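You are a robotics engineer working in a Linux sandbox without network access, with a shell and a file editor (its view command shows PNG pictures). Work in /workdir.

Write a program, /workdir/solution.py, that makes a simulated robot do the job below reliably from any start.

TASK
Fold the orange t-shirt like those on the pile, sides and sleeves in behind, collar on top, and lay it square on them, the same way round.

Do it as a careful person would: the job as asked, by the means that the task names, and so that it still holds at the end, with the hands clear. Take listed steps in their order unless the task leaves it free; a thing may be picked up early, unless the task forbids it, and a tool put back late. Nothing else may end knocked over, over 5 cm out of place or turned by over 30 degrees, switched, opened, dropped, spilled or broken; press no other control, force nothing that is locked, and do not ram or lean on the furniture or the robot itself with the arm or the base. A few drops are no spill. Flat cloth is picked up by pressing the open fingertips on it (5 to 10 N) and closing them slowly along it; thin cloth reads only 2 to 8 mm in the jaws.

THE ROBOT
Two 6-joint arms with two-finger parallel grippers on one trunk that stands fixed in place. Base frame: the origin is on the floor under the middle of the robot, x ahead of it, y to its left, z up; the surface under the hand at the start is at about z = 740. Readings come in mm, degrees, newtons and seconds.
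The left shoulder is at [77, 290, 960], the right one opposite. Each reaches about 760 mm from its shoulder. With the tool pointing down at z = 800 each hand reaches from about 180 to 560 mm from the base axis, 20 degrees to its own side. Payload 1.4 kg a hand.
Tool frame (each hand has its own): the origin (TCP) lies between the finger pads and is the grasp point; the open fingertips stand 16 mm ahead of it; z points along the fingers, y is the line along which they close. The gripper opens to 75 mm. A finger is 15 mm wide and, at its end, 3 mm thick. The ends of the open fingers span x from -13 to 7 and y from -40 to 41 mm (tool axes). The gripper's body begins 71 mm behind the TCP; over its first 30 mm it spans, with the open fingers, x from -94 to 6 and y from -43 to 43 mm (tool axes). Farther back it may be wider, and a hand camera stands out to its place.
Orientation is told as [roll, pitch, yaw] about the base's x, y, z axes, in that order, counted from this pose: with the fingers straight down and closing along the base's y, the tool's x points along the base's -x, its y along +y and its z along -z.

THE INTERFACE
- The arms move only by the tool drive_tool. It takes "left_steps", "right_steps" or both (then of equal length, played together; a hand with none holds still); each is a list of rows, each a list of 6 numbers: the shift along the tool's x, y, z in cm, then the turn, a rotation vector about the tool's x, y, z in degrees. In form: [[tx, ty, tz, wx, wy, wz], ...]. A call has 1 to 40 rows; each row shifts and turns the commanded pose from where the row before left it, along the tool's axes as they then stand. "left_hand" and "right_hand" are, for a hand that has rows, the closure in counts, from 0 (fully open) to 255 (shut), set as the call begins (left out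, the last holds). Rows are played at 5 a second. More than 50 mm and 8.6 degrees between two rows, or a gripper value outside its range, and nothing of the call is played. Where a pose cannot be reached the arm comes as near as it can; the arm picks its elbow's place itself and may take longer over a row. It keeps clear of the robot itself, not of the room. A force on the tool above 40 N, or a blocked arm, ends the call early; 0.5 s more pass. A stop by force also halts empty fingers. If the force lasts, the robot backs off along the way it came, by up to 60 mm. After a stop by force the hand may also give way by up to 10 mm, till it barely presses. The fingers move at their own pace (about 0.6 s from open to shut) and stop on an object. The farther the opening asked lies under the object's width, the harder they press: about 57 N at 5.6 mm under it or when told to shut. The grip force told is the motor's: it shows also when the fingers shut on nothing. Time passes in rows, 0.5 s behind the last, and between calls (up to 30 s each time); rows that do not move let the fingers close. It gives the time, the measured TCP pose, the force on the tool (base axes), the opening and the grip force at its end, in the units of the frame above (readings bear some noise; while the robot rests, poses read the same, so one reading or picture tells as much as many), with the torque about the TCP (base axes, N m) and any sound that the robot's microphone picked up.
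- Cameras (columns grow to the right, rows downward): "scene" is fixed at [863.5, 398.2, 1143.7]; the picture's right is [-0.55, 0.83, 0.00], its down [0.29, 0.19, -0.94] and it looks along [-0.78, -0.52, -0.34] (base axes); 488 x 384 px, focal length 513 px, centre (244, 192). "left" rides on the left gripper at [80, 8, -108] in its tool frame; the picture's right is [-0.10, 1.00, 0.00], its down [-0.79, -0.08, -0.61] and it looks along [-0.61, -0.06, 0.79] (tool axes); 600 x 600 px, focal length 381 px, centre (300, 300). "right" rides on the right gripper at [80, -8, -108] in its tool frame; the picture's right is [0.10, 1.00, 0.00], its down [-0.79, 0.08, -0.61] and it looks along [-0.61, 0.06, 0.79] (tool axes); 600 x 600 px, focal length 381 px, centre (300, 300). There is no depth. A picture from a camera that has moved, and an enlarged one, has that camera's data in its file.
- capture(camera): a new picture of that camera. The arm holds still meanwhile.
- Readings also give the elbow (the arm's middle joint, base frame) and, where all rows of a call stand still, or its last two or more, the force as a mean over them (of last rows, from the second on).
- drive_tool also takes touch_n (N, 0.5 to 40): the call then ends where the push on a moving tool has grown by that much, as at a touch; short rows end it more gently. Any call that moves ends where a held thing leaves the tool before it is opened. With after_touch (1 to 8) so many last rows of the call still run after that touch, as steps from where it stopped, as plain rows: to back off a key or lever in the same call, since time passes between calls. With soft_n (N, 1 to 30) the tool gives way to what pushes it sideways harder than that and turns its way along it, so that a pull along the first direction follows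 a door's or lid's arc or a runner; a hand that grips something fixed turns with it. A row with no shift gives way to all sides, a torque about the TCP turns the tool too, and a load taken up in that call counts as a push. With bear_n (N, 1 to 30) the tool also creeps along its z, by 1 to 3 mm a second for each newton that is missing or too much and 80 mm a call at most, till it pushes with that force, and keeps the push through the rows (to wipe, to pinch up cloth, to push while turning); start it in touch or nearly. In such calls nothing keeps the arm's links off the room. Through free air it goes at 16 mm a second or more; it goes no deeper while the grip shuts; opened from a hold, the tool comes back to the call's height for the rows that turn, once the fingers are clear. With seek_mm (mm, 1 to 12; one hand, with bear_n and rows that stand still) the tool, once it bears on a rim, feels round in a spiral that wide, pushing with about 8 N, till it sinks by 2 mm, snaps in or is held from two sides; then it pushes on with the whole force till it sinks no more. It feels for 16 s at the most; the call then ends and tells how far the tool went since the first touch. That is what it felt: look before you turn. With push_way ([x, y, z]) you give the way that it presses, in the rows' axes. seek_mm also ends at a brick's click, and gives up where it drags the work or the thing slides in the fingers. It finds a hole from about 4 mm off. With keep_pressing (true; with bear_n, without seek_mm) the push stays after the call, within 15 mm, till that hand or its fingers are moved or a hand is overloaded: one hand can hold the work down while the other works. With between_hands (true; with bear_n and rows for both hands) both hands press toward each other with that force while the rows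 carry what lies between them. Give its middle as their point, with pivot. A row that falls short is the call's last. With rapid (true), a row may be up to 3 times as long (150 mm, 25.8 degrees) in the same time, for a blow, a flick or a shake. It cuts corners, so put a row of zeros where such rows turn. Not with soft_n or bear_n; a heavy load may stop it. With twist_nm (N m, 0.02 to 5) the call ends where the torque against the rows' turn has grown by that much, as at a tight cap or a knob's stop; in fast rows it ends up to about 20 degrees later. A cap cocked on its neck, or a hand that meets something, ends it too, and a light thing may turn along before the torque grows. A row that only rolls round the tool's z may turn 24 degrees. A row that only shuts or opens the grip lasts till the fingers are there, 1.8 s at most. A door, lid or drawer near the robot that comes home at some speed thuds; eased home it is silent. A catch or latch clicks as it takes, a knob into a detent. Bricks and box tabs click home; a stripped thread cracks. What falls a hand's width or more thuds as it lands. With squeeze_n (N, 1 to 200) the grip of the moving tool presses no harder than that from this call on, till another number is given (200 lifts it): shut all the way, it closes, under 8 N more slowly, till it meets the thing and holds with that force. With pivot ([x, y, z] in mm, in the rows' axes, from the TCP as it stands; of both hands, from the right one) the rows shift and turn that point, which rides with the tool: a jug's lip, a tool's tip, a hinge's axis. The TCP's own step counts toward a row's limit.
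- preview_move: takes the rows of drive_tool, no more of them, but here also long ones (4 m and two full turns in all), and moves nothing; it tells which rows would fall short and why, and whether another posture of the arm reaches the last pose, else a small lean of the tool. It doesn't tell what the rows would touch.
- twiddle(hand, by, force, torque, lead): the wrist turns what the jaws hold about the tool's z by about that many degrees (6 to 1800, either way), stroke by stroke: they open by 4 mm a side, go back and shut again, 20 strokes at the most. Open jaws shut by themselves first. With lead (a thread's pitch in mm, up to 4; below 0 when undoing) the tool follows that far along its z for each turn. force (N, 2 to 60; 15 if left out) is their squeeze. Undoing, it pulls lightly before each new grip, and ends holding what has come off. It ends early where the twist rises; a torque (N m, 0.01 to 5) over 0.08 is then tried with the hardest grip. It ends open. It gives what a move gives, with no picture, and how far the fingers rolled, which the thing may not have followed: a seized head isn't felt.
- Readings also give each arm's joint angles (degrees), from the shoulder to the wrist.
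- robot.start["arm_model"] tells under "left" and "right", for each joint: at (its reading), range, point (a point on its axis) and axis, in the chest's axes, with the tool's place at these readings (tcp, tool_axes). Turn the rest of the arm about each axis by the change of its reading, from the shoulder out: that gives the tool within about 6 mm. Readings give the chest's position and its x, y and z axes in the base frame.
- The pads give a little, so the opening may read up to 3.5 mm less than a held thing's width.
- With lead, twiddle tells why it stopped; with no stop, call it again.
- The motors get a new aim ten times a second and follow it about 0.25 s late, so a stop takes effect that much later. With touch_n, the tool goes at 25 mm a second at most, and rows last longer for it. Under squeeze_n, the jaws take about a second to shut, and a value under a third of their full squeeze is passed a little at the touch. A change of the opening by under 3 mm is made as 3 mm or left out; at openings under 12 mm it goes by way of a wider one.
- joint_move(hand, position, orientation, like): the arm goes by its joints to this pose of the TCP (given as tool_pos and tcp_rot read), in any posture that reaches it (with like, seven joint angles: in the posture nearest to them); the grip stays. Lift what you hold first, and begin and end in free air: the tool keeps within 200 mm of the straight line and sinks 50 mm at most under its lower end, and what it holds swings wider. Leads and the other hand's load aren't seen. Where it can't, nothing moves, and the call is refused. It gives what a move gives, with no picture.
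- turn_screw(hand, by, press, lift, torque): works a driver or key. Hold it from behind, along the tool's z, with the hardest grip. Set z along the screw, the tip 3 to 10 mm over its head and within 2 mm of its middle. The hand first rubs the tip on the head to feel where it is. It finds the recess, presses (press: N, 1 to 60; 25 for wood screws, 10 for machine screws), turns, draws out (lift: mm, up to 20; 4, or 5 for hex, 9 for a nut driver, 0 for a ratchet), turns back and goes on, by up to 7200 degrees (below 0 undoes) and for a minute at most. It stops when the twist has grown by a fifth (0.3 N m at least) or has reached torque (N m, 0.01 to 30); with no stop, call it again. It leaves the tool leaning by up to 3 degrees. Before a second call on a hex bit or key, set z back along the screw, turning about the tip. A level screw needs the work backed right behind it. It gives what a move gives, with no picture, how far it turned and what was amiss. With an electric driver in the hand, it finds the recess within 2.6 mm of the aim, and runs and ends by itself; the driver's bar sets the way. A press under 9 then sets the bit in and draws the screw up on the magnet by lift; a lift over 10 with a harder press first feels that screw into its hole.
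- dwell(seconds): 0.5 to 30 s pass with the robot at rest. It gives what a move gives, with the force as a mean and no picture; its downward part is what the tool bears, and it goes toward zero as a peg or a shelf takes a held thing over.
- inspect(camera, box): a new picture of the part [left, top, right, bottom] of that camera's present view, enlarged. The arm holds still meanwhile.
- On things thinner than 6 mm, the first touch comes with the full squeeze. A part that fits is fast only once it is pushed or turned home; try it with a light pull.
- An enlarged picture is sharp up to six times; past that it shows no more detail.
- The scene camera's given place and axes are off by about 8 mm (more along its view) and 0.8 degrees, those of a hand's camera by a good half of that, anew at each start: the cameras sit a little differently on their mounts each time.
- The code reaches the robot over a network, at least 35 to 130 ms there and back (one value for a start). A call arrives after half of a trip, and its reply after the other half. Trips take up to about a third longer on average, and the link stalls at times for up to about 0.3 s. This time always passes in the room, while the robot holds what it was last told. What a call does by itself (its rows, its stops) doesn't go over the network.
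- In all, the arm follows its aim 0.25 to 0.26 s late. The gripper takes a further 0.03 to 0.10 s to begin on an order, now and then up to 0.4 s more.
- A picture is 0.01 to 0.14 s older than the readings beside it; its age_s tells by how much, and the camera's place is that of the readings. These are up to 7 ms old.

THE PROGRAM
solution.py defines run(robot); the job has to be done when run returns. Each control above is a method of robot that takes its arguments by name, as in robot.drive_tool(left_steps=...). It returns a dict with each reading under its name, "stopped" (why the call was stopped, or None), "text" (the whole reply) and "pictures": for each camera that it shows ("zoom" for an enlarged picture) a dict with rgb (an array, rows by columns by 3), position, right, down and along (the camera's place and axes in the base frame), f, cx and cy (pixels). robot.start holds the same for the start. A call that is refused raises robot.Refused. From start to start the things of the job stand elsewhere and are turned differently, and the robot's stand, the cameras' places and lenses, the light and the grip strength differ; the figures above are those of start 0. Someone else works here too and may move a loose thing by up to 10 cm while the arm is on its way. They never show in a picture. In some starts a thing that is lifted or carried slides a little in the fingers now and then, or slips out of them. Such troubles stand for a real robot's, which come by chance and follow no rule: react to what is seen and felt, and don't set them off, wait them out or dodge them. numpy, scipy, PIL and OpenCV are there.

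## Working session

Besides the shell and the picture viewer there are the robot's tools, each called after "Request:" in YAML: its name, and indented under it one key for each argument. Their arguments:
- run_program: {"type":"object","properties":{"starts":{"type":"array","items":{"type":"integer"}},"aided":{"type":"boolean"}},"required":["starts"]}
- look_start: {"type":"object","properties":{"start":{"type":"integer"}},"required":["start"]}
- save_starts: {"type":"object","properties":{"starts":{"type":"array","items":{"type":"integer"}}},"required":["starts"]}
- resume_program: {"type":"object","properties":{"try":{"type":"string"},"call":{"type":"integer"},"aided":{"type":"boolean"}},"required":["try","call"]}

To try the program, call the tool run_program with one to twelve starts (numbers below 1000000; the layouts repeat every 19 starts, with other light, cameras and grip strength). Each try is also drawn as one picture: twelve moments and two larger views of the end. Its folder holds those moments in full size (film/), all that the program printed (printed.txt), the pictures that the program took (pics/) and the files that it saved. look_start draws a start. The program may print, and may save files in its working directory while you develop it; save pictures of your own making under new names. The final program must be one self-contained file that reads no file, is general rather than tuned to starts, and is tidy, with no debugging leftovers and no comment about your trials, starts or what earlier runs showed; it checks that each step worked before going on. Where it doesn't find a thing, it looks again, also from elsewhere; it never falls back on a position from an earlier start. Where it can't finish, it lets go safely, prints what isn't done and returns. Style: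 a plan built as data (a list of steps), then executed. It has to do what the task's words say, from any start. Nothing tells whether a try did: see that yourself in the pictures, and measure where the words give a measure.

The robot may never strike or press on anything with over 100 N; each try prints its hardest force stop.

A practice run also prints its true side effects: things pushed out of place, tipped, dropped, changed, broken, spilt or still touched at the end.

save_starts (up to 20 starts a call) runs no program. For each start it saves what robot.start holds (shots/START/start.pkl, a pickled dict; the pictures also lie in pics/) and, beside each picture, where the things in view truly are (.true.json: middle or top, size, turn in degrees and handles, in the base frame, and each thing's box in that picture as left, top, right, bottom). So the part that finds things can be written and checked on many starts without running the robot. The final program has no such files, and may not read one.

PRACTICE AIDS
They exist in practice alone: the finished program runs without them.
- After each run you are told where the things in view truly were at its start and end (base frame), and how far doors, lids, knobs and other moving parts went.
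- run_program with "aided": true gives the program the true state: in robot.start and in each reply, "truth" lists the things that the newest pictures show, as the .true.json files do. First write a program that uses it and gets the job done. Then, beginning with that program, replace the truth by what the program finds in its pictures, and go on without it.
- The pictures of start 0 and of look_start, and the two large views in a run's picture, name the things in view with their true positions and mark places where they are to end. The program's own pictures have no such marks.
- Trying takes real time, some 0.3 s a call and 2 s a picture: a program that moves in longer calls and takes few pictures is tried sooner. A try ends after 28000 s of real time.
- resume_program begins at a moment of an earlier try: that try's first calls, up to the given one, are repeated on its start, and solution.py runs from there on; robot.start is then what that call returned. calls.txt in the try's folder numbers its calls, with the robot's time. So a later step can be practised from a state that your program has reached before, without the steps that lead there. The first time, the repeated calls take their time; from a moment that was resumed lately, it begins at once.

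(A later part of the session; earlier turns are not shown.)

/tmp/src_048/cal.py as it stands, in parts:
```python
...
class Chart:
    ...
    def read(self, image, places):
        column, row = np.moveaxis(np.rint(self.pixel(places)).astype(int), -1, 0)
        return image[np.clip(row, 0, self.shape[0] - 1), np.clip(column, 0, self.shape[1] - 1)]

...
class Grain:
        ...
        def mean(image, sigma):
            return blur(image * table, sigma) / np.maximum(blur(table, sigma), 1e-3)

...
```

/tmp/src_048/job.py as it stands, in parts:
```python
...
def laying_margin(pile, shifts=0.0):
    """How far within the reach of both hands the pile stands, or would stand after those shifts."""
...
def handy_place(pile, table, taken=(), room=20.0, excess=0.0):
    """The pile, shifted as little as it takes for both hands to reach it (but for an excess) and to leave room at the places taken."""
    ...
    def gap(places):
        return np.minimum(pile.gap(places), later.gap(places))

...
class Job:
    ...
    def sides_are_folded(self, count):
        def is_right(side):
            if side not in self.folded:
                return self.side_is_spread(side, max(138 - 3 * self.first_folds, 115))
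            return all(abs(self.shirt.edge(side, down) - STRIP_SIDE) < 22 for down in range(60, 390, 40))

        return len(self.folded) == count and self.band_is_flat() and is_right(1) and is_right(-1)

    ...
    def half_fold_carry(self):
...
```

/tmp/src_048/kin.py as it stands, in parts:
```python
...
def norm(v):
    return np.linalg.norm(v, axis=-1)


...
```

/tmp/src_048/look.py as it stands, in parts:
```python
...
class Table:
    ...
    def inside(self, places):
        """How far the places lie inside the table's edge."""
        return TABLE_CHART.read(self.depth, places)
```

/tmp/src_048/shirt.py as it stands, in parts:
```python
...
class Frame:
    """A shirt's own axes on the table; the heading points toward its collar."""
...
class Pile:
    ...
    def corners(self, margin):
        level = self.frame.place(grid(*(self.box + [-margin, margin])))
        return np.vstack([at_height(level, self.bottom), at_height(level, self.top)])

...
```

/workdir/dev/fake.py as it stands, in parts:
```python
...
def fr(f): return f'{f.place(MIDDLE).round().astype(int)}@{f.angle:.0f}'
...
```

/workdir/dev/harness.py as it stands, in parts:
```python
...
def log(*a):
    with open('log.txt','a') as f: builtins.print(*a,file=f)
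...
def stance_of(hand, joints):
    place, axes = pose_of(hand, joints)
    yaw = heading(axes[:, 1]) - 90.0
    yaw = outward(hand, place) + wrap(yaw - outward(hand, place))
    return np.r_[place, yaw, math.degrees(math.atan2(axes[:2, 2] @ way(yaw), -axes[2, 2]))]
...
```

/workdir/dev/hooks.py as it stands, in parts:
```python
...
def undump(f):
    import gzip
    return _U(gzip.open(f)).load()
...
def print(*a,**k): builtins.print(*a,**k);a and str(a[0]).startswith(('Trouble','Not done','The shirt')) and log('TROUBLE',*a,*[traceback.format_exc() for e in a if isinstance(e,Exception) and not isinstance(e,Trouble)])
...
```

```bash
cd /workdir; cat > dev/t65.py <<'EOF'
from fake import *
import sys,glob
for run in sys.argv[1:]:
    for f in sorted(glob.glob(f'/workdir/runs/{run}/state*')):
        job=undump(f)[0]
        if len(job.folded)==2 and job.sides_are_folded(2): break
    print(f,fr(job.shirt.frame));job.lay_shift=np.zeros(2);p0=job.pile
    if '1151' in run: p0.frame=Frame((270,-400),-12,p0.box.mean(1))
    for room in (20,45,60):
        p=job.pile=handy_place(p0,job.table,job.shirt.rim[::8],room)
        try: c=job.half_fold_carry()
        except Trouble as e: print(e);continue
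        print(room,p.middle,'gap',round(p.gap(job.shirt.rim).min()),'table',round(job.table.inside(p.corners(0)[:4]).min()),'margin',round(laying_margin(p)),'cost',round(c.cost),len(c.pinches),'w',round(c.stations[0,4]),*['/'.join(','.join(map(str,np.round(stance_of(h,t[i])[3:]).astype(int))) for h,t in c.tracks.items()) for i in c.marks[[0,1,2,4,6,8]]],flush=True)
EOF
cd dev; python3 t65.py 046_start1141 046_start1144 047_start1157 > /tmp/o1 & python3 t65.py 047_start1160 047_start1163 046_start1151 > /tmp/o2; wait; cat /tmp/o1 /tmp/o2
```

```text
/workdir/runs/046_start1141/state_103.pkl [494 149]@15
20 [610.9 -76. ] gap 26 table 39 margin 79 cost 40 1 w 135 -75,44/90,31 -75,55/105,55 -60,67/90,67 -42,75/52,96 -39,62/76,75 -43,44/77,55
45 [615.9 -96. ] gap 47 table 28 margin 73 cost 41 1 w 135 -75,44/90,31 -75,55/105,55 -60,67/90,67 -43,75/51,96 -40,62/74,75 -43,44/77,55
60 [ 620.9 -111. ] gap 63 table 21 margin 59 cost 41 1 w 113 -75,44/90,44 -75,55/90,55 -60,67/94,80 -45,75/57,96 -42,62/74,75 -43,55/77,55
/workdir/runs/046_start1144/state_115.pkl [493 148]@14
20 [609.1 -69.8] gap 21 table 46 margin 79 cost 42 1 w 131 -76,44/89,31 -76,55/104,55 -61,67/89,67 -43,67/53,96 -43,55/77,75 -43,44/77,55
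45 [619.1 -99.8] gap 52 table 32 margin 69 cost 46 1 w 109 -91,44/89,38 -76,55/104,54 -61,67/94,80 -44,75/51,96 -41,62/75,75 -43,55/77,55
60 [ 619.1 -109.8] gap 62 table 25 margin 62 cost 40 1 w 97 -76,44/-76,-30 -76,55/-76,-45 -61,67/-79,-61 -45,75/120,108 -42,62/-22,27 -43,44/-103,-30
/workdir/runs/047_start1157/state_167.pkl [469 117]@22
20 [ 613.5 -100.5] gap 41 table 95 margin 69 cost 48 1 w 133 -68,44/112,24 -68,55/97,44 -68,67/97,67 -44,75/68,86 -42,62/74,75 -41,44/79,55
45 [ 608.5 -105.5] gap 44 table 88 margin 69 cost 48 1 w 133 -68,44/112,24 -68,55/97,44 -68,67/97,67 -45,75/67,86 -42,62/74,75 -41,44/79,55
60 [ 608.5 -120.5] gap 58 table 76 margin 59 cost 49 1 w 133 -68,44/112,24 -68,55/97,44 -68,67/97,67 -46,75/66,86 -43,62/72,75 -41,44/79,55
/workdir/runs/047_start1160/state_118.pkl [489 138]@14
20 [611.9 -79.4] gap 21 table 41 margin 81 cost 46 1 w 123 -91,44/89,31 -76,55/104,55 -61,67/98,67 -42,75/52,96 -40,62/76,75 -43,44/77,55
45 [ 616.9 -104.4] gap 46 table 27 margin 68 cost 43 1 w 101 -91,44/89,44 -76,55/103,54 -61,67/93,80 -44,75/58,96 -51,62/75,75 -44,55/76,55
60 [ 621.9 -119.4] gap 62 table 20 margin 54 cost 40 1 w 101 -76,44/-76,-30 -76,55/-76,-30 -61,67/-76,-62 -45,75/-16,81 -42,62/-23,27 -44,44/-104,-30
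/workdir/runs/047_start1163/state_155.pkl [485 145]@14
20 [610.4 -74.1] gap 23 table 42 margin 79 cost 37 1 w 129 -76,44/104,31 -76,55/104,55 -61,67/98,67 -42,75/52,96 -39,62/76,75 -43,44/77,55
45 [615.4 -99.1] gap 48 table 28 margin 72 cost 40 1 w 95 -76,44/-76,-30 -76,55/-76,-30 -61,67/-76,-62 -44,75/-13,81 -41,62/-21,27 -43,44/-103,-30
60 [ 620.4 -109.1] gap 59 table 25 margin 61 cost 40 1 w 107 -76,44/-76,-30 -76,55/-76,-45 -61,67/-76,-62 -45,75/-15,81 -42,62/-22,27 -43,44/-103,-30
/workdir/runs/046_start1151/state_170.pkl [ 520 -156]@-14
20 [ 380. -325.] gap 22 table 99 margin 54 cost 35 2 w 127 -89,44/91,31 -104,54/76,55 -91,75/76,67 -85,86/58,67 -87,67/63,55 -102,44/78,31
45 [ 365. -350.] gap 50 table 106 margin 39 cost 30 1 w 105 -89,44/91,44 -104,54/76,55 -99,67/76,67 -75,86/58,67 -87,67/48,67 -102,55/63,38
60 [ 360. -360.] gap 60 table 110 margin 34 cost 31 1 w 105 -89,44/91,44 -104,54/76,55 -99,67/76,67 -76,86/58,67 -87,67/63,44 -102,55/63,38
```

```bash
cd /workdir; python3 - <<'EOF'
import glob,re
for d in sorted(glob.glob('runs/04[0-7]_*')):
    try: L=open(d+'/log.txt').read().split('\n')
    except: continue
    last=None
    for i,l in enumerate(L):
        if l.startswith('CARRY'): last=i
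        if l.startswith('PACKET') and last is not None:
            def yl(s): return '/'.join(','.join(g.split()[3:5]) for g in re.findall(r'\[([^\]]*)\]',s))
            print(d[5:8],d[-4:],'L',int(d[-4:])%19,L[last][6:16],*[yl(L[last+k]) for k in (1,3,5,9)],l[l.index('rise'):].replace('collar/right','').replace('fold/left',''));last=None
EOF
```

```text
040 1085 L 2 cost 22.8  -77,44/-77,-30 -77,67/-77,-62 -66,80/-110,-61 -92,44/-92,-30 rise 35 [-8.5 -1.1] -5.5 out 10  [10.2  4.6]  [8.1 2.1]
040 1087 L 4 cost 40.3  -90,44/90,44 -75,67/92,75 -46,75/56,96 -42,55/63,67 rise 35 [  9.  -20.4] -7.0 out 23  [-8.2 19.1]  [23.3  2.7]
040 1093 L 10 cost 25.3  -79,44/-79,-30 -79,67/-79,-62 -77,80/-106,-61 -88,44/-88,-30 rise 37 [-5.8 -0.2] 1.5 out 12  [ 1.4 -1.9]  [ 6.5 12.1]
040 1100 L 17 cost 37.7  -67,44/113,44 -67,67/102,80 -35,75/49,96 -39,55/65,67 rise 40 [10.9 -8.2] -6.0 out 22  [-8.2 22. ]  [21.7  2.9]
041 1103 L 1 cost 37.2  -92,44/88,44 -77,67/92,80 -47,75/62,86 -53,55/82,44 rise 35 [5.3 0.1] -6.5 out 14  [-1.6 10.8]  [13.7 11.6]
041 1106 L 4 cost 45.0  -90,44/90,44 -75,67/95,80 -46,75/56,96 -41,55/64,55 rise 39 [10.5 -9.8] -6.5 out 20  [-5.6 17.4]  [14.2 20.3]
041 1113 L 11 cost 27.5  -83,44/82,44 -88,75/67,67 -99,75/57,67 -108,44/87,44 rise 31 [ 20.4 -15.5] -26.0 out 105  [-14.1 104.7]  [39.6 29.7]
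041 1117 L 15 cost 37.1  -82,44/83,44 -67,67/103,80 -46,67/56,96 -46,44/89,55 rise 33 [-16.  -5.] -6.0 out 20  [ 8.  20.3]  [ 9.2 18.9]
041 1119 L 17 cost 44.7  -82,44/98,44 -67,67/103,80 -45,75/56,96 -41,55/64,55 rise 39 [12.8 14.1] 4.0 out 21  [-2.4  7.5]  [ 9.8 21. ]
046 1140 L 0 cost 26.4  -76,44/104,44 -76,67/104,67 -58,86/47,67 -88,55/77,38 rise 35 [-8.6 -4.4] 2.0 out 8  [3.8 8.1]  [4.3 6.9]
046 1141 L 1 cost 32.9  -90,44/90,31 -75,67/90,67 -54,75/67,86 -52,44/83,44 rise 36 [-10.6 -10.1] 0.5 out 12  [11.6  5.2]  [5.7 7.1]
046 1142 L 2 cost 26.8  -73,44/-73,-30 -73,67/-73,-62 -66,80/-110,-61 -92,44/-92,-30 rise 37 [-14.8  -2.6] 1.5 out 10  [10.4 -0.2]  [2.8 5.9]
046 1143 L 3 cost 18.2  -74,44/-74,-30 -74,67/-74,-62 -74,80/-108,-61 -90,44/-90,-30 rise 33 [-15.3   5.5] -0.5 out 8  [7.6 2.6]  [6.6 7.3]
046 1144 L 4 cost 35.9  -91,44/74,44 -76,67/99,67 -54,75/69,86 -50,55/86,38 rise 30 [-3.9  1.5] -5.5 out 18  [ 8.2 11.4]  [ 6.2 17.5]
046 1145 L 5 cost 26.8  -77,44/-77,-30 -77,67/-77,-62 -59,86/-120,-61 -86,55/-86,-30 rise 39 [-17.6 -12.7] -5.5 out 12  [11.8  6.2]  [ 6.  -4.2]
046 1146 L 6 cost 17.4  -75,44/105,44 -75,67/99,67 -72,75/71,67 -89,38/91,44 rise 38 [-15.3   4. ] -2.0 out 15  [8.7 4.9]  [ 3.  15.2]
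046 1147 L 7 cost 21.1  -74,44/-74,-30 -74,67/-74,-62 -55,95/-121,-61 -87,55/-88,-30 rise 31 [-9.7 14.7] -1.5 out 23  [9.1 4.7]  [ 5.3 22.7]
046 1147 L 7 cost 20.0  -74,44/-74,-30 -74,67/-74,-62 -58,86/-120,-61 -86,55/-87,-30 rise 37 [-15.4  21.9] -3.5 out 22  [ 6.6 -0.7]  [ 8.5 22.4]
046 1148 L 8 cost 26.8  -76,44/-76,-30 -76,67/-76,-62 -56,95/-121,-61 -88,55/-88,-30 rise 39 [-17.1  -3.8] -2.5 out 19  [14.  18.9]  [3.8 4.1]
046 1149 L 9 cost 20.9  -77,44/-77,-30 -77,67/-77,-62 -67,86/-105,-59 -88,55/-88,-30 rise 37 [-0.1 -9.1] -3.5 out 12  [1.8 3.2]  [ 6.1 11.9]
046 1150 L 10 cost 23.8  -78,44/-78,-30 -78,67/-78,-62 -77,80/-106,-61 -88,44/-88,-30 rise 41 [9.2 1.9] 3.5 out 12  [-8.8 11.6]  [11.  -1.5]
046 1151 L 11 cost 31.4  -89,44/91,44 -92,75/76,67 -77,86/49,67 -101,75/64,16 rise 30 [ 0.3 12.7] -0.5 out 28  [-2.3  4.1]  [11.5 28.4]
047 1152 L 12 cost 18.8  -77,44/103,44 -77,67/103,67 -73,75/70,67 -90,44/90,44 rise 34 [-23.2  -4.7] -7.5 out 16  [15.7 10. ]  [ 0.3 14.2]
047 1152 L 12 cost 21.5  -77,44/-77,-30 -77,67/-77,-62 -73,75/-109,-61 -90,44/-90,-30 rise 26 [-10.3  -0.9] -3.0 out 32  [ 8.4 18. ]  [ 8.9 32.2]
047 1153 L 13 cost 14.2  -78,44/-78,-30 -78,67/-78,-62 -71,75/-106,-61 -88,38/-88,-30 rise 38 [-14.7  -9.1] 0.5 out 15  [ 9.2 14.9]  [ 5.1 -1.8]
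047 1154 L 14 cost 23.6  -78,44/-78,-30 -78,67/-78,-62 -76,80/-105,-61 -87,44/-87,-30 rise 37 [ -5.7 -19.6] 2.0 out 9  [-2.9  9.2]  [ 7.2 -5.2]
047 1155 L 15 cost 39.6  -91,44/74,44 -61,55/95,75 -43,67/55,96 -43,55/77,55 rise 30 [-14.4  -0.4] 0.5 out 19  [18.6 14.2]  [ 9.1 18.8]
047 1156 L 16 cost 20.6  -80,44/100,44 -80,67/100,67 -61,80/73,67 -86,44/93,38 rise 32 [-0.6 -4.4] 1.5 out 16  [ 7.2 16.2]  [6.7 8.2]
047 1157 L 17 cost 47.2  -83,44/82,44 -68,67/102,80 -33,75/53,96 -36,55/68,55 rise 41 [-9.1  0.6] 5.0 out 14  [10.9 -8.1]  [14.1 12.1]
047 1158 L 18 cost 26.2  -75,44/105,44 -75,67/100,67 -56,95/58,80 -88,55/92,31 rise 30 [-6.2 14.7] 0.5 out 10  [9.5 8.2]  [5.4 8.3]
047 1159 L 0 cost 26.2  -79,44/101,44 -79,67/101,67 -68,86/48,67 -86,55/78,31 rise 33 [-14.1  19.3] 2.5 out 28  [12.6 27.5]  [22.8 20.5]
047 1159 L 0 cost 26.4  -77,44/103,44 -77,67/103,67 -58,86/49,67 -86,55/79,38 rise 30 [ -3.1 -10.8] 1.5 out 25  [ 2.  18.5]  [ 8.3 25.1]
047 1160 L 1 cost 38.6  -91,44/74,44 -76,67/93,80 -42,75/52,96 -46,55/74,55 rise 38 [-5.4  7.7] 4.0 out 19  [ 6.8 17.3]  [15.2 18.5]
047 1161 L 2 cost 19.9  -72,44/108,44 -72,67/103,67 -66,80/68,67 -92,44/88,44 rise 32 [-17.3  -1.1] 4.0 out 22  [22.3 12.1]  [10.2  7.8]
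047 1161 L 2 cost 22.7  -70,44/-70,-30 -70,67/-73,-61 -78,75/-110,-61 -92,44/-92,-30 rise 40 [-7.4 -4.5] 4.0 out 9  [8.7 5.6]  [6.2 2.5]
047 1162 L 3 cost 17.0  -77,44/-77,-30 -77,67/-77,-62 -75,80/-108,-61 -90,44/-90,-30 rise 34 [-6.5 -7.3] 0.5 out 10  [ 9.4 10.3]  [7.  8.2]
047 1163 L 4 cost 37.7  -76,44/74,44 -61,55/93,80 -54,75/52,96 -46,44/74,55 rise 34 [-16.3 -24.9] -4.5 out 21  [11.5 21.5]  [4.3 8.8]
047 1163 L 4 cost 34.6  -78,44/102,31 -63,55/102,67 -41,75/70,86 -44,44/76,44 rise 39 [ 2.7 -1.4] -3.0 out 27  [-6.7 11. ]  [26.5 24.8]
```

```bash
cd /workdir; python3 - <<'EOF'
import glob,re,numpy as np
R=[]
for d in sorted(glob.glob('runs/04[0-7]_*')):
    try: L=open(d+'/log.txt').read().split('\n')
    except: continue
    last=None
    for i,l in enumerate(L):
        if l.startswith('  ends'): e=l
        if l.startswith('CARRY'): last=i
        if l.startswith('PICKED'): pk=eval(l[7:])
        if l.startswith('PACKET') and last is not None:
            g=lambda s:[list(map(float,x.split())) for x in re.findall(r'\[([^\]]*)\]',s)]
            a,b=np.array(g(L[last+1]));w=np.linalg.norm(a[:2]-b[:2])
            try: ed=np.array(g(e[e.index('edges'):e.index('pr')]))
            except Exception: last=None;continue
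            sw=ed[:,1]-ed[:,0];o=g(l[l.index('collar/right'):]);s=o[0][1]+o[1][1]
            if s<100: R.append((int(b[4]<0),int(d[-4:]),int(d[-4:])%19,round(w),sw.astype(int),round((sw[2]-w)/2),pk,round(s)))
            last=None
for r in sorted(R,key=lambda r:(r[0],r[4].mean())): print(*r)
X=np.array([[1,r[0],r[4].mean()-170,r[5]-30,min(r[6])-5.7] for r in R]);y=np.array([r[7] for r in R])
c=np.linalg.lstsq(X,y,rcond=None)[0];res=y-X@c;print(c.round(2),np.sqrt(np.diag(np.linalg.inv(X.T@X))*res.var()*len(y)/(len(y)-5)).round(2),res.std())
EOF
```

```text
0 1151 11 97 [156 164 169 159 154] 36 [5.3, 5.0] 32
0 1155 15 112 [162 163 160 158 164] 24 [6.2, 5.0] 33
0 1160 1 113 [162 163 159 162 169] 23 [5.7, 4.9] 36
0 1161 2 102 [156 158 161 164 178] 29 [6.6, 6.1] 20
0 1163 4 119 [158 164 167 163 175] 24 [5.5, 5.8] 30
0 1144 4 109 [161 164 168 169 172] 29 [6.2, 5.3] 29
0 1103 1 105 [163 166 166 163 177] 31 [5.7, 6.8] 22
0 1100 17 106 [161 163 166 169 179] 30 [6.5, 5.0] 25
0 1157 17 112 [162 163 171 168 178] 30 [6.2, 5.2] 4
0 1087 4 101 [166 164 173 170 175] 36 [5.1, 5.3] 22
0 1141 1 125 [164 168 172 170 176] 23 [5.2, 6.5] 12
0 1117 15 109 [168 170 170 163 181] 31 [5.3, 5.0] 39
0 1152 12 101 [164 171 172 172 177] 36 [5.7, 6.5] 24
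0 1156 16 106 [180 180 178 169 160] 36 [7.0, 5.6] 24
0 1140 0 102 [175 172 173 177 172] 35 [6.8, 6.5] 15
0 1119 17 104 [170 177 176 177 174] 36 [4.4, 6.0] 28
0 1146 6 106 [164 170 179 179 182] 36 [6.0, 5.2] 20
0 1163 4 125 [179 172 173 173 177] 24 [4.8, 6.7] 36
0 1158 18 102 [169 173 175 173 186] 36 [5.5, 7.0] 16
0 1106 4 107 [175 177 179 174 174] 36 [5.3, 5.0] 38
0 1159 0 106 [181 178 178 172 179] 36 [5.1, 6.2] 44
0 1159 0 117 [182 172 187 186 183] 35 [4.6, 5.3] 48
1 1085 2 90 [155 148 151 149 159] 30 [6.0, 6.2] 7
1 1093 10 86 [154 155 159 162 173] 36 [6.5, 6.8] 10
1 1143 3 91 [159 159 163 164 166] 36 [6.5, 6.8] 10
1 1145 5 91 [159 158 160 163 173] 34 [5.8, 6.1] 2
1 1142 2 86 [160 155 159 163 177] 37 [6.0, 6.2] 6
1 1162 3 93 [157 161 164 163 172] 36 [6.5, 6.8] 18
1 1148 8 97 [158 164 169 171 176] 36 [5.7, 5.2] 23
1 1149 9 95 [162 165 168 169 174] 37 [6.1, 6.4] 15
1 1154 14 92 [170 167 164 166 176] 36 [6.2, 6.7] 4
1 1150 10 96 [169 169 168 170 170] 36 [5.5, 6.2] 10
1 1147 7 93 [160 165 166 172 184] 36 [6.9, 6.4] 27
1 1147 7 100 [166 168 169 175 186] 34 [6.2, 6.3] 22
1 1161 2 95 [165 170 170 171 188] 38 [6.1, 6.8] 8
1 1152 12 95 [180 170 167 173 177] 36 [6.5, 5.5] 50
1 1153 13 101 [168 171 173 173 183] 36 [5.8, 6.7] 13
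[23.19 -2.03  0.57 -0.23 -9.05] [3.02 5.06 0.36 0.5  4.06] 9.557632742775594
```

```bash
cd /workdir; grep -n "ride up" runs/047_start1163/log.txt | head -2; n=$(grep -n "ride up" runs/047_start1163/log.txt | head -1 | cut -d: -f1); sed -n "$((n-22)),$((n+30))p" runs/047_start1163/log.txt | cut -c1-220; cat dev/harness.py | sed -n 1,60p
```

```text
297:TROUBLE Trouble: the fingers ride up on the lowest shirt
313:TROUBLE Trouble: the fingers ride up on the lowest shirt
GOAL [ 775.4 -139.1] 47
208 real 2482 sim 451.7  | l32 [470 -11 842  32  24] miss [ 3 -1 -2] F [ 0.4 -0.2  0.5] w 0.0 | r32 [ 135 -496 1064  -70   24] miss [-3 -1 -2] F [ 1.  -0.8  0.6] w 0.0 stops so far: 1, the hardest at 40 N
209 real 2485 sim 453.1  | l4 [497 -29 776  32  24] miss [ 1 -1 -1] F [-1.9  0.6  1. ] w 0.0 stops so far: 1, the hardest at 40 N
210 real 2502 sim 455.6  | l9 [497 -28 741  31  25] miss [ -6   3 -13] F [-2.1  1.7  3.5] w 0.0 stops so far: 1, the hardest at 40 N
211 real 2511 sim 456.9  | l3 [499 -30 785  31  25] miss [-1  0  0] F [ 0.2  0.  -1.6] w 0.0 stops so far: 1, the hardest at 40 N
212 real 2516 sim 458.1  | l3 [496 -29 750  31  25] miss [ 2 -1  2] F [-0.3  0.9  0.7] w 0.0 stops so far: 1, the hardest at 40 N
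213 real 2538 sim 460.2  | l7 [547 -56 745  31  25] miss [ 3  1 -1] F [-2.8  0.8  1. ] w 0.0 stops so far: 1, the hardest at 40 N
214 real 2566 sim 462.6  | l9 [572 -70 743  31  25] miss [2 3 1] F [ 1.4 -0.7 -0.9] w 0.0 stops so far: 1, the hardest at 40 N
215 real 2576 sim 463.9  | l3 [549 -53 843  31  25] miss [ 1  4 -2] F [ 0.5 -1.1 -0.5] w 0.0 stops so far: 1, the hardest at 40 N
216 real 2579 sim 467.0  | l12 [ 408  183 1209  110  -45] miss [ 1 -2 -1] F [ 0.5  0.  -0.5] w 75.0 | r12 [ 419 -281 1260 -126  -47] miss [-3  3 -2] F [-0.2  0.9 -2.7] w 74.5 stops so far: 1, the hardest at 40 N
PILEAT pushed [ 700.6 -111.3] 49.5 margin -4 off [-74.7  27.8]
##   slide_pile_aside real 2583
GOAL [ 775.4 -139.1] 47
219 real 2588 sim 474.8  | l27 [ 131  495 1061   70   24] miss [1 2 0] F [1.4 0.9 1.3] w 0.0 | r27 [565 -48 850  68  27] miss [-2 -4 -9] F [ 0.6 -0.4  0.7] w 0.0 stops so far: 1, the hardest at 40 N
220 real 2592 sim 476.2  | r4 [595 -50 784  68  25] miss [-2 -3 -9] F [-2.6 -2.   0.8] w 0.0 stops so far: 1, the hardest at 40 N
221 real 2613 sim 478.7  | r9 [597 -47 748  68  26] miss [-11  -8 -21] F [-1.8 -1.2  2.2] w 0.0 stops so far: 1, the hardest at 40 N
222 real 2623 sim 479.9  | r3 [599 -47 794  68  26] miss [ -6  -6 -10] F [ 2.4  1.2 -1.1] w 0.0 stops so far: 1, the hardest at 40 N
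223 real 2628 sim 481.0  | r2 [597 -47 772  68  27] miss [ -4  -6 -12] F [-0.2 -0.3  0.6] w 0.0 stops so far: 1, the hardest at 40 N
224 real 2652 sim 483.1  | r7 [647 -60 762  68  26] miss [ -2 -12 -11] F [-4.6 -1.5  1.1] w 0.0 stops so far: 1, the hardest at 40 N
225 real 2661 sim 484.3  | r3 [564 -49 846  68  26] miss [-2 -4 -6] F [ 1.9  1.7 -0.9] w 0.0 stops so far: 1, the hardest at 40 N
226 real 2664 sim 487.6  | l13 [ 508  195 1186   99  -48] miss [ 0 -2  2] F [-2.6 -1.9 -2.1] w 75.0 | r13 [ 318  -35 1253  177  -50] miss [ 2  3 -5] F [ 1.  -0.2 -1.5] w 74.5 stops so far: 1, the hardest at 40 N
PILEAT pushed [ 727.1 -123.7] 44.0 margin -24 off [-48.3  15.4]
TROUBLE Trouble: the fingers ride up on the lowest shirt
229 real 2670 sim 490.5  | l1 [ 508  194 1187   99  -48] miss [-1 -1  1] F [ 0.1 -0.1  0.2] w 36.1 | r1 [ 318  -35 1253  177  -50] miss [ 2  3 -6] F [0.3 0.5 0. ] w 35.4 stops so far: 1, the hardest at 40 N
230 real 2670 sim 491.4  | l1 [ 508  194 1187   99  -48] miss [-1 -1  1] F [ 0.7 -0.3  0.5] w 36.1 | r1 [ 318  -35 1253  177  -50] miss [ 2  3 -6] F [0.6 0.3 0.2] w 35.4 stops so far: 1, the hardest at 40 N
231 real 2672 sim 493.5  | l6 [ 366  255 1109  124  -40] miss [ 1 -2  1] F [1.2 1.1 1.6] w 75.0 | r6 [ 335   12 1172  176  -40] miss [-1 -3 -3] F [-0.3 -0.8 -1.5] w 74.5 stops so far: 1, the hardest at 40 N
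LOOK 233 slide_ mid [570.5  32.2] front 0 print 0.22 open None top None held [] band 0
##   slide_pile_aside real 2676
GOAL [ 775.4 -139.1] 47
234 real 2680 sim 498.8  | l14 [ 133  496 1060   70   24] miss [-2  1  1] F [0.3 0.7 1.2] w 0.0 | r14 [565 -73 853  56  27] miss [ -1  -7 -13] F [1.  1.  1.4] w 0.0 stops so far: 1, the hardest at 40 N
235 real 2681 sim 500.3  | r4 [595 -82 784  57  25] miss [ -1  -4 -10] F [-2.1 -2.   1. ] w 0.0 stops so far: 1, the hardest at 40 N
236 real 2690 sim 502.5  | r8 [593 -81 739  58  23] miss [ -6  -8 -11] F [-0.9  0.1  0.6] w 0.0 stops so far: 1, the hardest at 40 N
237 real 2698 sim 503.8  | r3 [598 -78 791  56  26] miss [-5 -7 -6] F [ 0.1  0.7 -0.6] w 0.0 stops so far: 1, the hardest at 40 N
238 real 2700 sim 505.0  | r3 [597 -79 762  57  25] miss [-3 -6 -9] F [-1.1 -0.3  0.1] w 0.0 stops so far: 1, the hardest at 40 N
239 real 2708 sim 506.7  | r5 [631 -92 758  56  27] miss [ -4 -10 -13] F [-2.4 -0.4  0.6] w 0.0 stops so far: 1, the hardest at 40 N
240 real 2711 sim 507.9  | r3 [568 -73 850  55  27] miss [ -4  -7 -10] F [ 1.5  1.  -1.6] w 0.0 stops so far: 1, the hardest at 40 N
241 real 2714 sim 511.5  | l14 [ 503  142 1176   86  -40] miss [-3 -1  2] F [-2.9 -0.4 -2.3] w 75.0 | r14 [ 414  -68 1249  161  -45] miss [-1  0 -5] F [1.4 0.6 0.7] w 75.0 stops so far: 1, the hardest at 40 N
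PILEAT pushed [ 732.1 -125.7] 44.0 margin -29 off [-43.3  13.4]
TROUBLE Trouble: the fingers ride up on the lowest shirt
244 real 2719 sim 514.5  | l1 [ 503  142 1176   86  -40] miss [-3  0  2] F [-0.6  0.4 -0.4] w 36.1 | r1 [ 413  -68 1250  161  -45] miss [ 0  0 -6] F [ 0.1 -0.6 -1.2] w 36.1 stops so far: 1, the hardest at 40 N
245 real 2720 sim 515.6  | l1 [ 503  142 1176   86  -40] miss [-3  0  2] F [-0.5 -0.1 -0.4] w 36.1 | r1 [ 413  -68 1250  161  -45] miss [ 0  0 -6] F [-0.2 -0.2 -1.2] w 36.1 stops so far: 1, the hardest at 40 N
246 real 2722 sim 517.7  | l7 [ 369  250 1128  124  -43] miss [0 1 0] F [1.5 1.4 0.9] w 75.0 | r7 [ 343    3 1133  172  -28] miss [-2  4 -5] F [0.1 0.9 0.5] w 75.0 stops so far: 1, the hardest at 40 N
LOOK 248 slide_ mid [570.  32.] front 0 print 0.17 open None top None held [] band 0
##   slide_pile_aside real 2726
GOAL [ 775.4 -139.1] 47
249 real 2729 sim 522.7  | l13 [ 136  498 1060   70   24] miss [-4 -1  2] F [ 0.9 -0.3  0.2] w 0.0 | r13 [573 -80 851  66  26] miss [ -5  -7 -11] F [-0.3 -0.3  0.7] w 0.0 stops so far: 1, the hardest at 40 N
250 real 2730 sim 524.1  | r4 [602 -83 784  66  25] miss [-3 -5 -9] F [-1.6 -0.9  0.9] w 0.0 stops so far: 1, the hardest at 40 N
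251 real 2738 sim 526.6  | r9 [600 -83 743  66  25] miss [ -8  -8 -15] F [ 0.9  1.  -0.4] w 0.0 stops so far: 1, the hardest at 40 N
252 real 2744 sim 527.8  | r3 [605 -80 792  65  28] miss [-7 -8 -8] F [ 1.9  0.9 -1.4] w 0.0 stops so far: 1, the hardest at 40 N
253 real 2745 sim 528.9  | r2 [601 -81 760  66  25] miss [-2 -6 -6] F [-1.5  0.  -0.2] w 0.0 stops so far: 1, the hardest at 40 N
254 real 2753 sim 530.5  | r5 [635 -94 759  66  27] miss [ -3 -10 -13] F [-3.1 -0.4  1.7] w 0.0 stops so far: 1, the hardest at 40 N
255 real 2757 sim 531.8  | r3 [570 -81 851  65  27] miss [ -2  -6 -10] F [ 2.3  1.7 -1.6] w 0.0 stops so far: 1, the hardest at 40 N
256 real 2760 sim 535.3  | l14 [ 430  123 1245   85  -39] miss [-3 -4  1] F [1.1 0.4 1.4] w 75.0 | r14 [ 437  -81 1239  150  -42] miss [-4  0 -7] F [-0.7 -0.1 -1.3] w 75.0 stops so far: 1, the hardest at 40 N

# ---- dev harness
import pickle,time,os,traceback,builtins
np.set_printoptions(suppress=True,linewidth=200,precision=1)
_T0=time.time(); _N=[0]; _TAG=['']; _RIG=[None]
def log(*a):
    with open('log.txt','a') as f: builtins.print(*a,file=f)
def tag(t): _TAG[0]=t; log('##',t)
def stance_of(hand, joints):
    place, axes = pose_of(hand, joints)
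    yaw = heading(axes[:, 1]) - 90.0
    yaw = outward(hand, place) + wrap(yaw - outward(hand, place))
    return np.r_[place, yaw, math.degrees(math.atan2(axes[:2, 2] @ way(yaw), -axes[2, 2]))]
class Spy:
    def __init__(s,robot):
        s.r=robot;s.Refused=robot.Refused;s.start=robot.start;s.last=robot.start;s.calls=0;s.tr=None;s.note(s.start)
    def note(s,r):
        for t in r.get('truth') or []:
            if t['name'].startswith('orange'): s.tr=t
    def drive_tool(s,**k):
        r=s.r.drive_tool(**k);s.last=r;s.calls+=1;s.note(r)
        o=f"{s.calls} real {time.time()-_T0:.0f} sim {r['time_s']} {(r['stopped'] or '')[:90]}"
        for h in HANDS:
            if h+'_steps' in k:
                g=_RIG[0];g.reply=r
                o+=f" | {h[0]}{len(k[h+'_steps'])} {np.round(stance_of(h,g.corrected(h,g.read_joints(h)))).astype(int)} miss {np.round(pose_of(h,g.joints(h))[0]-g.tip(h)).astype(int)} F {g.force(h)} w {g.width(h)}"
        log(o,*[f'{a}={b}' for a,b in k.items() if a[:4] not in('left','righ')],*[f'{a}: {b}' for a,b in r.items() if not a.startswith(('left_','right_','chest')) and 'joints allow' not in a and a not in('stopped','text','time_s','truth','pictures')])
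        return r
    def keep(s,r,cam,key):
        s.calls+=1;s.note(r)
        return r
    def capture(s,camera): return s.keep(s.r.capture(camera=camera),camera,camera)
    def inspect(s,camera,box): return s.keep(s.r.inspect(camera=camera,box=box),camera,'zoom')
    def joint_move(s,**k):
        r=s.r.joint_move(**k);s.last=r;s.calls+=1;s.note(r);log(s.calls,'joint_move',r['time_s'],r[k['hand']+'_tool_pos'],k);return r
    def dwell(s,**k):
        r=s.r.dwell(**k);s.last=r;s.calls+=1;s.note(r);return r
_V=[0]
def show(im,name=''):
    cv2.imwrite(f'view_{_V[0]:02d}_{name}.png',im[:,:,::-1]);_V[0]+=1
```

```bash
cd /workdir; python3 - <<'EOF'
import glob,re,numpy as np
for d in sorted(glob.glob('runs/04[5-7]_*')):
    try: L=open(d+'/log.txt').read().split('\n')
    except: continue
    for i,l in enumerate(L):
        if l.startswith('GOAL'):
            rows=[]
            for m in L[i+2:i+16]:
                if m.count('|')!=1: break
                g=[np.array(list(map(float,x.split()))) for x in re.findall(r'\[([^\]]*)\]',m)]
                rows.append((m[m.index('|')+2],g[0],g[1],g[2],'stopped' in m))
            if len(rows)<5 or rows[1][1][2]>765 or rows[0][1][2]<765 or rows[2][1][2]<765: continue
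            h=rows[0][0];dist=np.linalg.norm(rows[0][1][:2]-[60,300 if h=='l' else -300]);fl=rows[1][1][2]
            print(d[5:8],d[-4:],h,int(dist),'lean',int(rows[0][1][4]),'floor',int(fl),'miss0',rows[0][2].astype(int),'|',*[f"{int(r[1][2]-fl):+d}(m{int(r[2][2])},F{r[3][2]:.0f}){'STOP' if r[4] else ''}" for r in rows[3:] if r[1][2]<800])
EOF
```

```text
045 1113 r 382 lean 17 floor 750 miss0 [ 2  2 -2] | +7(m0,F-0) +9(m-2,F1)
045 1113 r 310 lean -9 floor 748 miss0 [ 1 -1 -1] | +5(m2,F-0) +9(m-2,F0)
046 1141 l 534 lean 43 floor 740 miss0 [ 3 -3  1] | +13(m1,F0) +2(m4,F1) +2(m4,F-1)
046 1141 r 565 lean 24 floor 739 miss0 [ 0 -1  0] | +18(m-4,F1) +8(m-2,F0) +1(m5,F-1)
046 1141 r 541 lean 23 floor 737 miss0 [ 2 -1  0] | +19(m-3,F1) +12(m-3,F3) +2(m6,F-1)
046 1144 l 536 lean 43 floor 743 miss0 [ 1 -1 -1] | +11(m1,F1) +3(m0,F0) +3(m1,F-0)
046 1144 r 571 lean 24 floor 740 miss0 [ 3  2 -2] | +14(m-1,F1) +8(m-3,F3) +2(m3,F-0)
046 1144 r 556 lean 43 floor 739 miss0 [ 3  2 -1] | +18(m-5,F1) +12(m-6,F3) +3(m3,F-2)
046 1151 r 371 lean 43 floor 749 miss0 [ 1 -2 -1] | +16(m-1,F0) +4(m3,F-1) +6(m1,F2)
046 1151 r 326 lean 43 floor 747 miss0 [ 1  0 -2] | +17(m-2,F1) +4(m3,F-1) +6(m1,F1)
046 1151 r 255 lean 35 floor 745 miss0 [ 0 -1  0] | +15(m0,F1) +6(m1,F-1) +7(m0,F1)
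046 1151 l 590 lean 24 floor 742 miss0 [ 0 -3 -1] | +14(m-2,F0) +6(m-3,F2) +2(m1,F-0)
046 1151 r 216 lean 13 floor 742 miss0 [0 0 0] | +15(m1,F2) +6(m2,F-1) +6(m1,F-0)
046 1151 r 425 lean -2 floor 739 miss0 [ 0  0 -2] | +16(m-2,F-0) +3(m3,F-1) +6(m0,F-0)
046 1151 r 280 lean -9 floor 741 miss0 [-1 -1  0] | +14(m0,F0) +3(m3,F-2) +6(m0,F0)
046 1151 r 235 lean 43 floor 742 miss0 [ 1 -2  0] | +13(m2,F-0) +5(m2,F0) +6(m0,F1)
046 1151 r 170 lean 24 floor 742 miss0 [ 1 -2 -1] | +16(m-1,F0) +5(m1,F-0) +6(m1,F1)
047 1155 l 606 lean 24 floor 749 miss0 [ 1  1 -3] | +18(m-7,F1) +1(m2,F1) +4(m-1,F1)
047 1155 l 491 lean 18 floor 742 miss0 [ 3 -2  0] | +14(m-2,F0) +4(m0,F1) +2(m2,F-0)
047 1155 l 534 lean 24 floor 742 miss0 [ 2 -2  1] | +10(m1,F1) +6(m-2,F1) +3(m0,F-0)
047 1155 l 614 lean 24 floor 742 miss0 [4 0 0] | +10(m2,F2) +3(m1,F0) +7(m-4,F0)STOP
047 1155 l 539 lean 43 floor 741 miss0 [5 2 1] | +16(m-3,F1) +5(m-1,F0) +2(m3,F-0)
047 1155 r 588 lean 43 floor 741 miss0 [ 3  1 -1] | +13(m0,F0) +6(m-2,F0) +6(m-2,F0)
047 1157 r 571 lean 43 floor 739 miss0 [4 1 0] | +16(m-3,F0) +7(m-2,F0) +2(m3,F-2)
047 1157 r 517 lean 43 floor 738 miss0 [4 1 0] | +18(m-4,F0) +6(m0,F0) +2(m5,F-1)
047 1157 r 605 lean 43 floor 738 miss0 [ 4  0 -1] | +16(m-2,F0) +9(m-3,F1) +1(m5,F-1)
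047 1160 l 545 lean 24 floor 748 miss0 [ 2 -1  0] | +16(m-4,F1) +5(m-1,F2) +5(m-2,F1)
047 1160 r 579 lean 24 floor 748 miss0 [ 2 -1 -2] | +13(m-2,F1) +5(m-2,F2) +2(m1,F-1)
047 1163 l 540 lean 43 floor 741 miss0 [4 1 4] | +10(m2,F0) +5(m-2,F-1)STOP
047 1163 l 547 lean 24 floor 741 miss0 [ 1 -1 -1] | +9(m2,F1) +4(m-1,F1) +2(m1,F-1)
047 1163 r 590 lean 25 floor 748 miss0 [-2 -3 -9] | +24(m-12,F1) +14(m-11,F1)
047 1163 r 577 lean 25 floor 739 miss0 [ -1  -4 -10] | +23(m-9,F0) +19(m-13,F1)
047 1163 r 583 lean 25 floor 743 miss0 [-3 -5 -9] | +17(m-6,F-0) +16(m-13,F2)
047 1163 r 587 lean 25 floor 740 miss0 [-3 -4 -8] | +22(m-9,F0) +19(m-14,F1)
047 1163 r 591 lean 25 floor 740 miss0 [ -3  -3 -10] | +26(m-13,F1) +18(m-13,F1)
```

```bash
cd /workdir; grep -n "^1[6-9][0-9] \|^20[0-8] " runs/047_start1163/log.txt | cut -d: -f2- | sed 's/real [0-9]* sim//; s/F \[[^]]*\]//g; s/stops so far.*//' | cut -c1-260
```

```text
160  321.2  | l12 [ 450  197 1192  100  -43] miss [ 0 -1  4]  w 74.8 | r12 [ 357  -31 1213  166  -40] miss [1 0 2]  w 75.0
163  324.1  | l3 [ 422  163 1204   97  -40] miss [ 1 -1  0]  w 74.8 | r3 [ 326 -114 1266  153  -42] miss [ 3 -1  0]  w 75.0
166  356.3  | l22 [457 202 794 -76  44] miss [ 0 -2  1]  w 67.6 | r22 [486  79 799  88  44] miss [-1  5 -4]  w 68.1
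167  357.6  | l3 [456 202 762 -76  44] miss [ 1 -2  2]  w 67.6 | r3 [481  81 756  74  43] miss [4 4 8]  w 68.1
168  359.0  | l4 [455 201 743 -76  45] miss [-10   6 -14]  w 67.6 | r4 [483  82 743  73  44] miss [-10 -11 -24]  w 68.1
169  361.3  | l1 [453 197 744 -77  46] miss [ -8  10 -15]  w 5.5 | r1 [479  85 743  74  45] miss [ -6 -14 -24]  w 5.8
170  362.3  | l2 [454 195 747 -77  45] miss [3 5 3]  w 5.5 | r2 [480  86 747  74  45] miss [ 4 -2  4]  w 5.8
171  365.2  | l11 [ 455  201 1005  -62   56] miss [0 4 1]  w 5.5 | r11 [ 483   83 1001   93   79] miss [ 3 -4  4]  w 5.5
172  368.3  | l12 [ 643   41 1025  -54   75] miss [3 0 0]  w 5.3 | r12 [ 726  -42 1020   57   95] miss [  9 -11   5]  w 4.6
173  372.0  | l15 [ 519 -101  813  -47   45] miss [-4  2 -8]  w 5.3 | r15 [ 601 -190  808   75   56] miss [ 2 -5  2]  w 4.4
174  373.1  | l1 [518 -99 810 -47  45] miss [-2  0 -5]  w 24.2 | r1 [ 600 -190  807   75   56] miss [ 2 -4  3]  w 24.4
175  374.4  | l3 [ 490 -118  855  -47   44] miss [ 2 -3  5]  w 24.2 | r3 [ 577 -217  857   73   55] miss [2 1 7]  w 24.4
176  378.4  | l16 [ 415  -18 1217 -156  -34] miss [0 1 5]  w 75.0 | r16 [ 469 -217 1267  134  -21] miss [-1 -1 -2]  w 75.0
179  381.8  | l9 [ 481  132 1220 -137    2] miss [4 1 4]  w 75.0 | r9 [ 372    9 1197  159  -33] miss [2 2 5]  w 75.0
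182  392.8  | l27 [ 131  496 1061   70   25] miss [1 1 0]  w 40.0 | r27 [ 639 -112  848   15   38] miss [ 3  0 -2]  w 40.0
183  393.7  | r1 [ 642 -112  816   15   38] miss [ 0 -1 -2]  w 40.0
184  395.1  | r4 [ 634 -114  786   15   37] miss [-14  -6 -26]  w 40.0
185  400.8  | r1 [ 637 -117  786   15   38] miss [-17  -3 -26]  w 3.2
186  401.8  | r2 [ 643 -115  802   15   38] miss [-1  2 -2]  w 3.2
187  410.1  | r38 [601 -47 784  46  33] miss [  1 -15 -14]  w 3.0
188  411.2  | r1 [607 -54 784  45  33] miss [ -4  -8 -13]  w 36.1
189  412.2  | r2 [600 -61 825  45  31] miss [3 0 0]  w 36.1
190  416.8  | l19 [ 429  272 1105  125  -41] miss [ 3 -2  5]  w 75.0 | r19 [ 323 -108 1215  -95  -49] miss [1 2 1]  w 75.0
193  422.3  | l16 [465 -13 838  11  43] miss [ 0 -1  3]  w 0.0 | r16 [ 134 -497 1064  -70   24] miss [-2  0 -2]  w 0.0
194  423.7  | l4 [489 -28 771  11  43] miss [4 1 4]  w 0.0
195  426.0  | l8 [490 -29 741  11  44] miss [ -5   7 -13]  w 0.0
196  427.3  | l3 [493 -30 785  11  44] miss [-1  3  0]  w 0.0
197  428.5  | l3 [490 -27 751  11  43] miss [2 0 2]  w 0.0
198  429.7 stopped in row 3 (left hand): the force on the tool passed its limit at 40 N (the readings | l7 [492 -32 746  11  44] miss [ 51 -21  -2]  w 0.0 
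199  436.5  | l30 [ 416  147 1216  103  -45] miss [-3  3  1]  w 75.0 | r30 [ 373  -41 1194  165  -36] miss [-2 -2 -5]  w 75.0 
200 joint_move 437.4 [403.4, 160.0, 1236.1] {'hand': 'left', 'position': [402.5541588491011, 160.45152869203434, 1237.5099728151195], 'orientation': [-48.87642061888876, 30.084907244904162, 74.49290054166343], 'like': [5.1, -7.3, 0.0, 78.5, 60.0, 63.8, 105.2]}
203  440.1  | l1 [ 411  150 1222  104  -47] miss [ 2  0 -4]  w 35.9 | r1 [ 373  -40 1195  166  -36] miss [-3 -4 -6]  w 36.1 
204  441.1  | l2 [ 416  149 1267  104  -47] miss [-3  1  1]  w 35.9 | r2 [ 373  -40 1195  166  -36] miss [-3 -4 -6]  w 36.1 
205  442.9  | l5 [ 346  213 1130  117  -35] miss [-1  2 -3]  w 75.0 | r5 [ 350   42 1164  175  -37] miss [ 0 -1 -6]  w 75.0 
208  451.7  | l32 [470 -11 842  32  24] miss [ 3 -1 -2]  w 0.0 | r32 [ 135 -496 1064  -70   24] miss [-3 -1 -2]  w 0.0 
```

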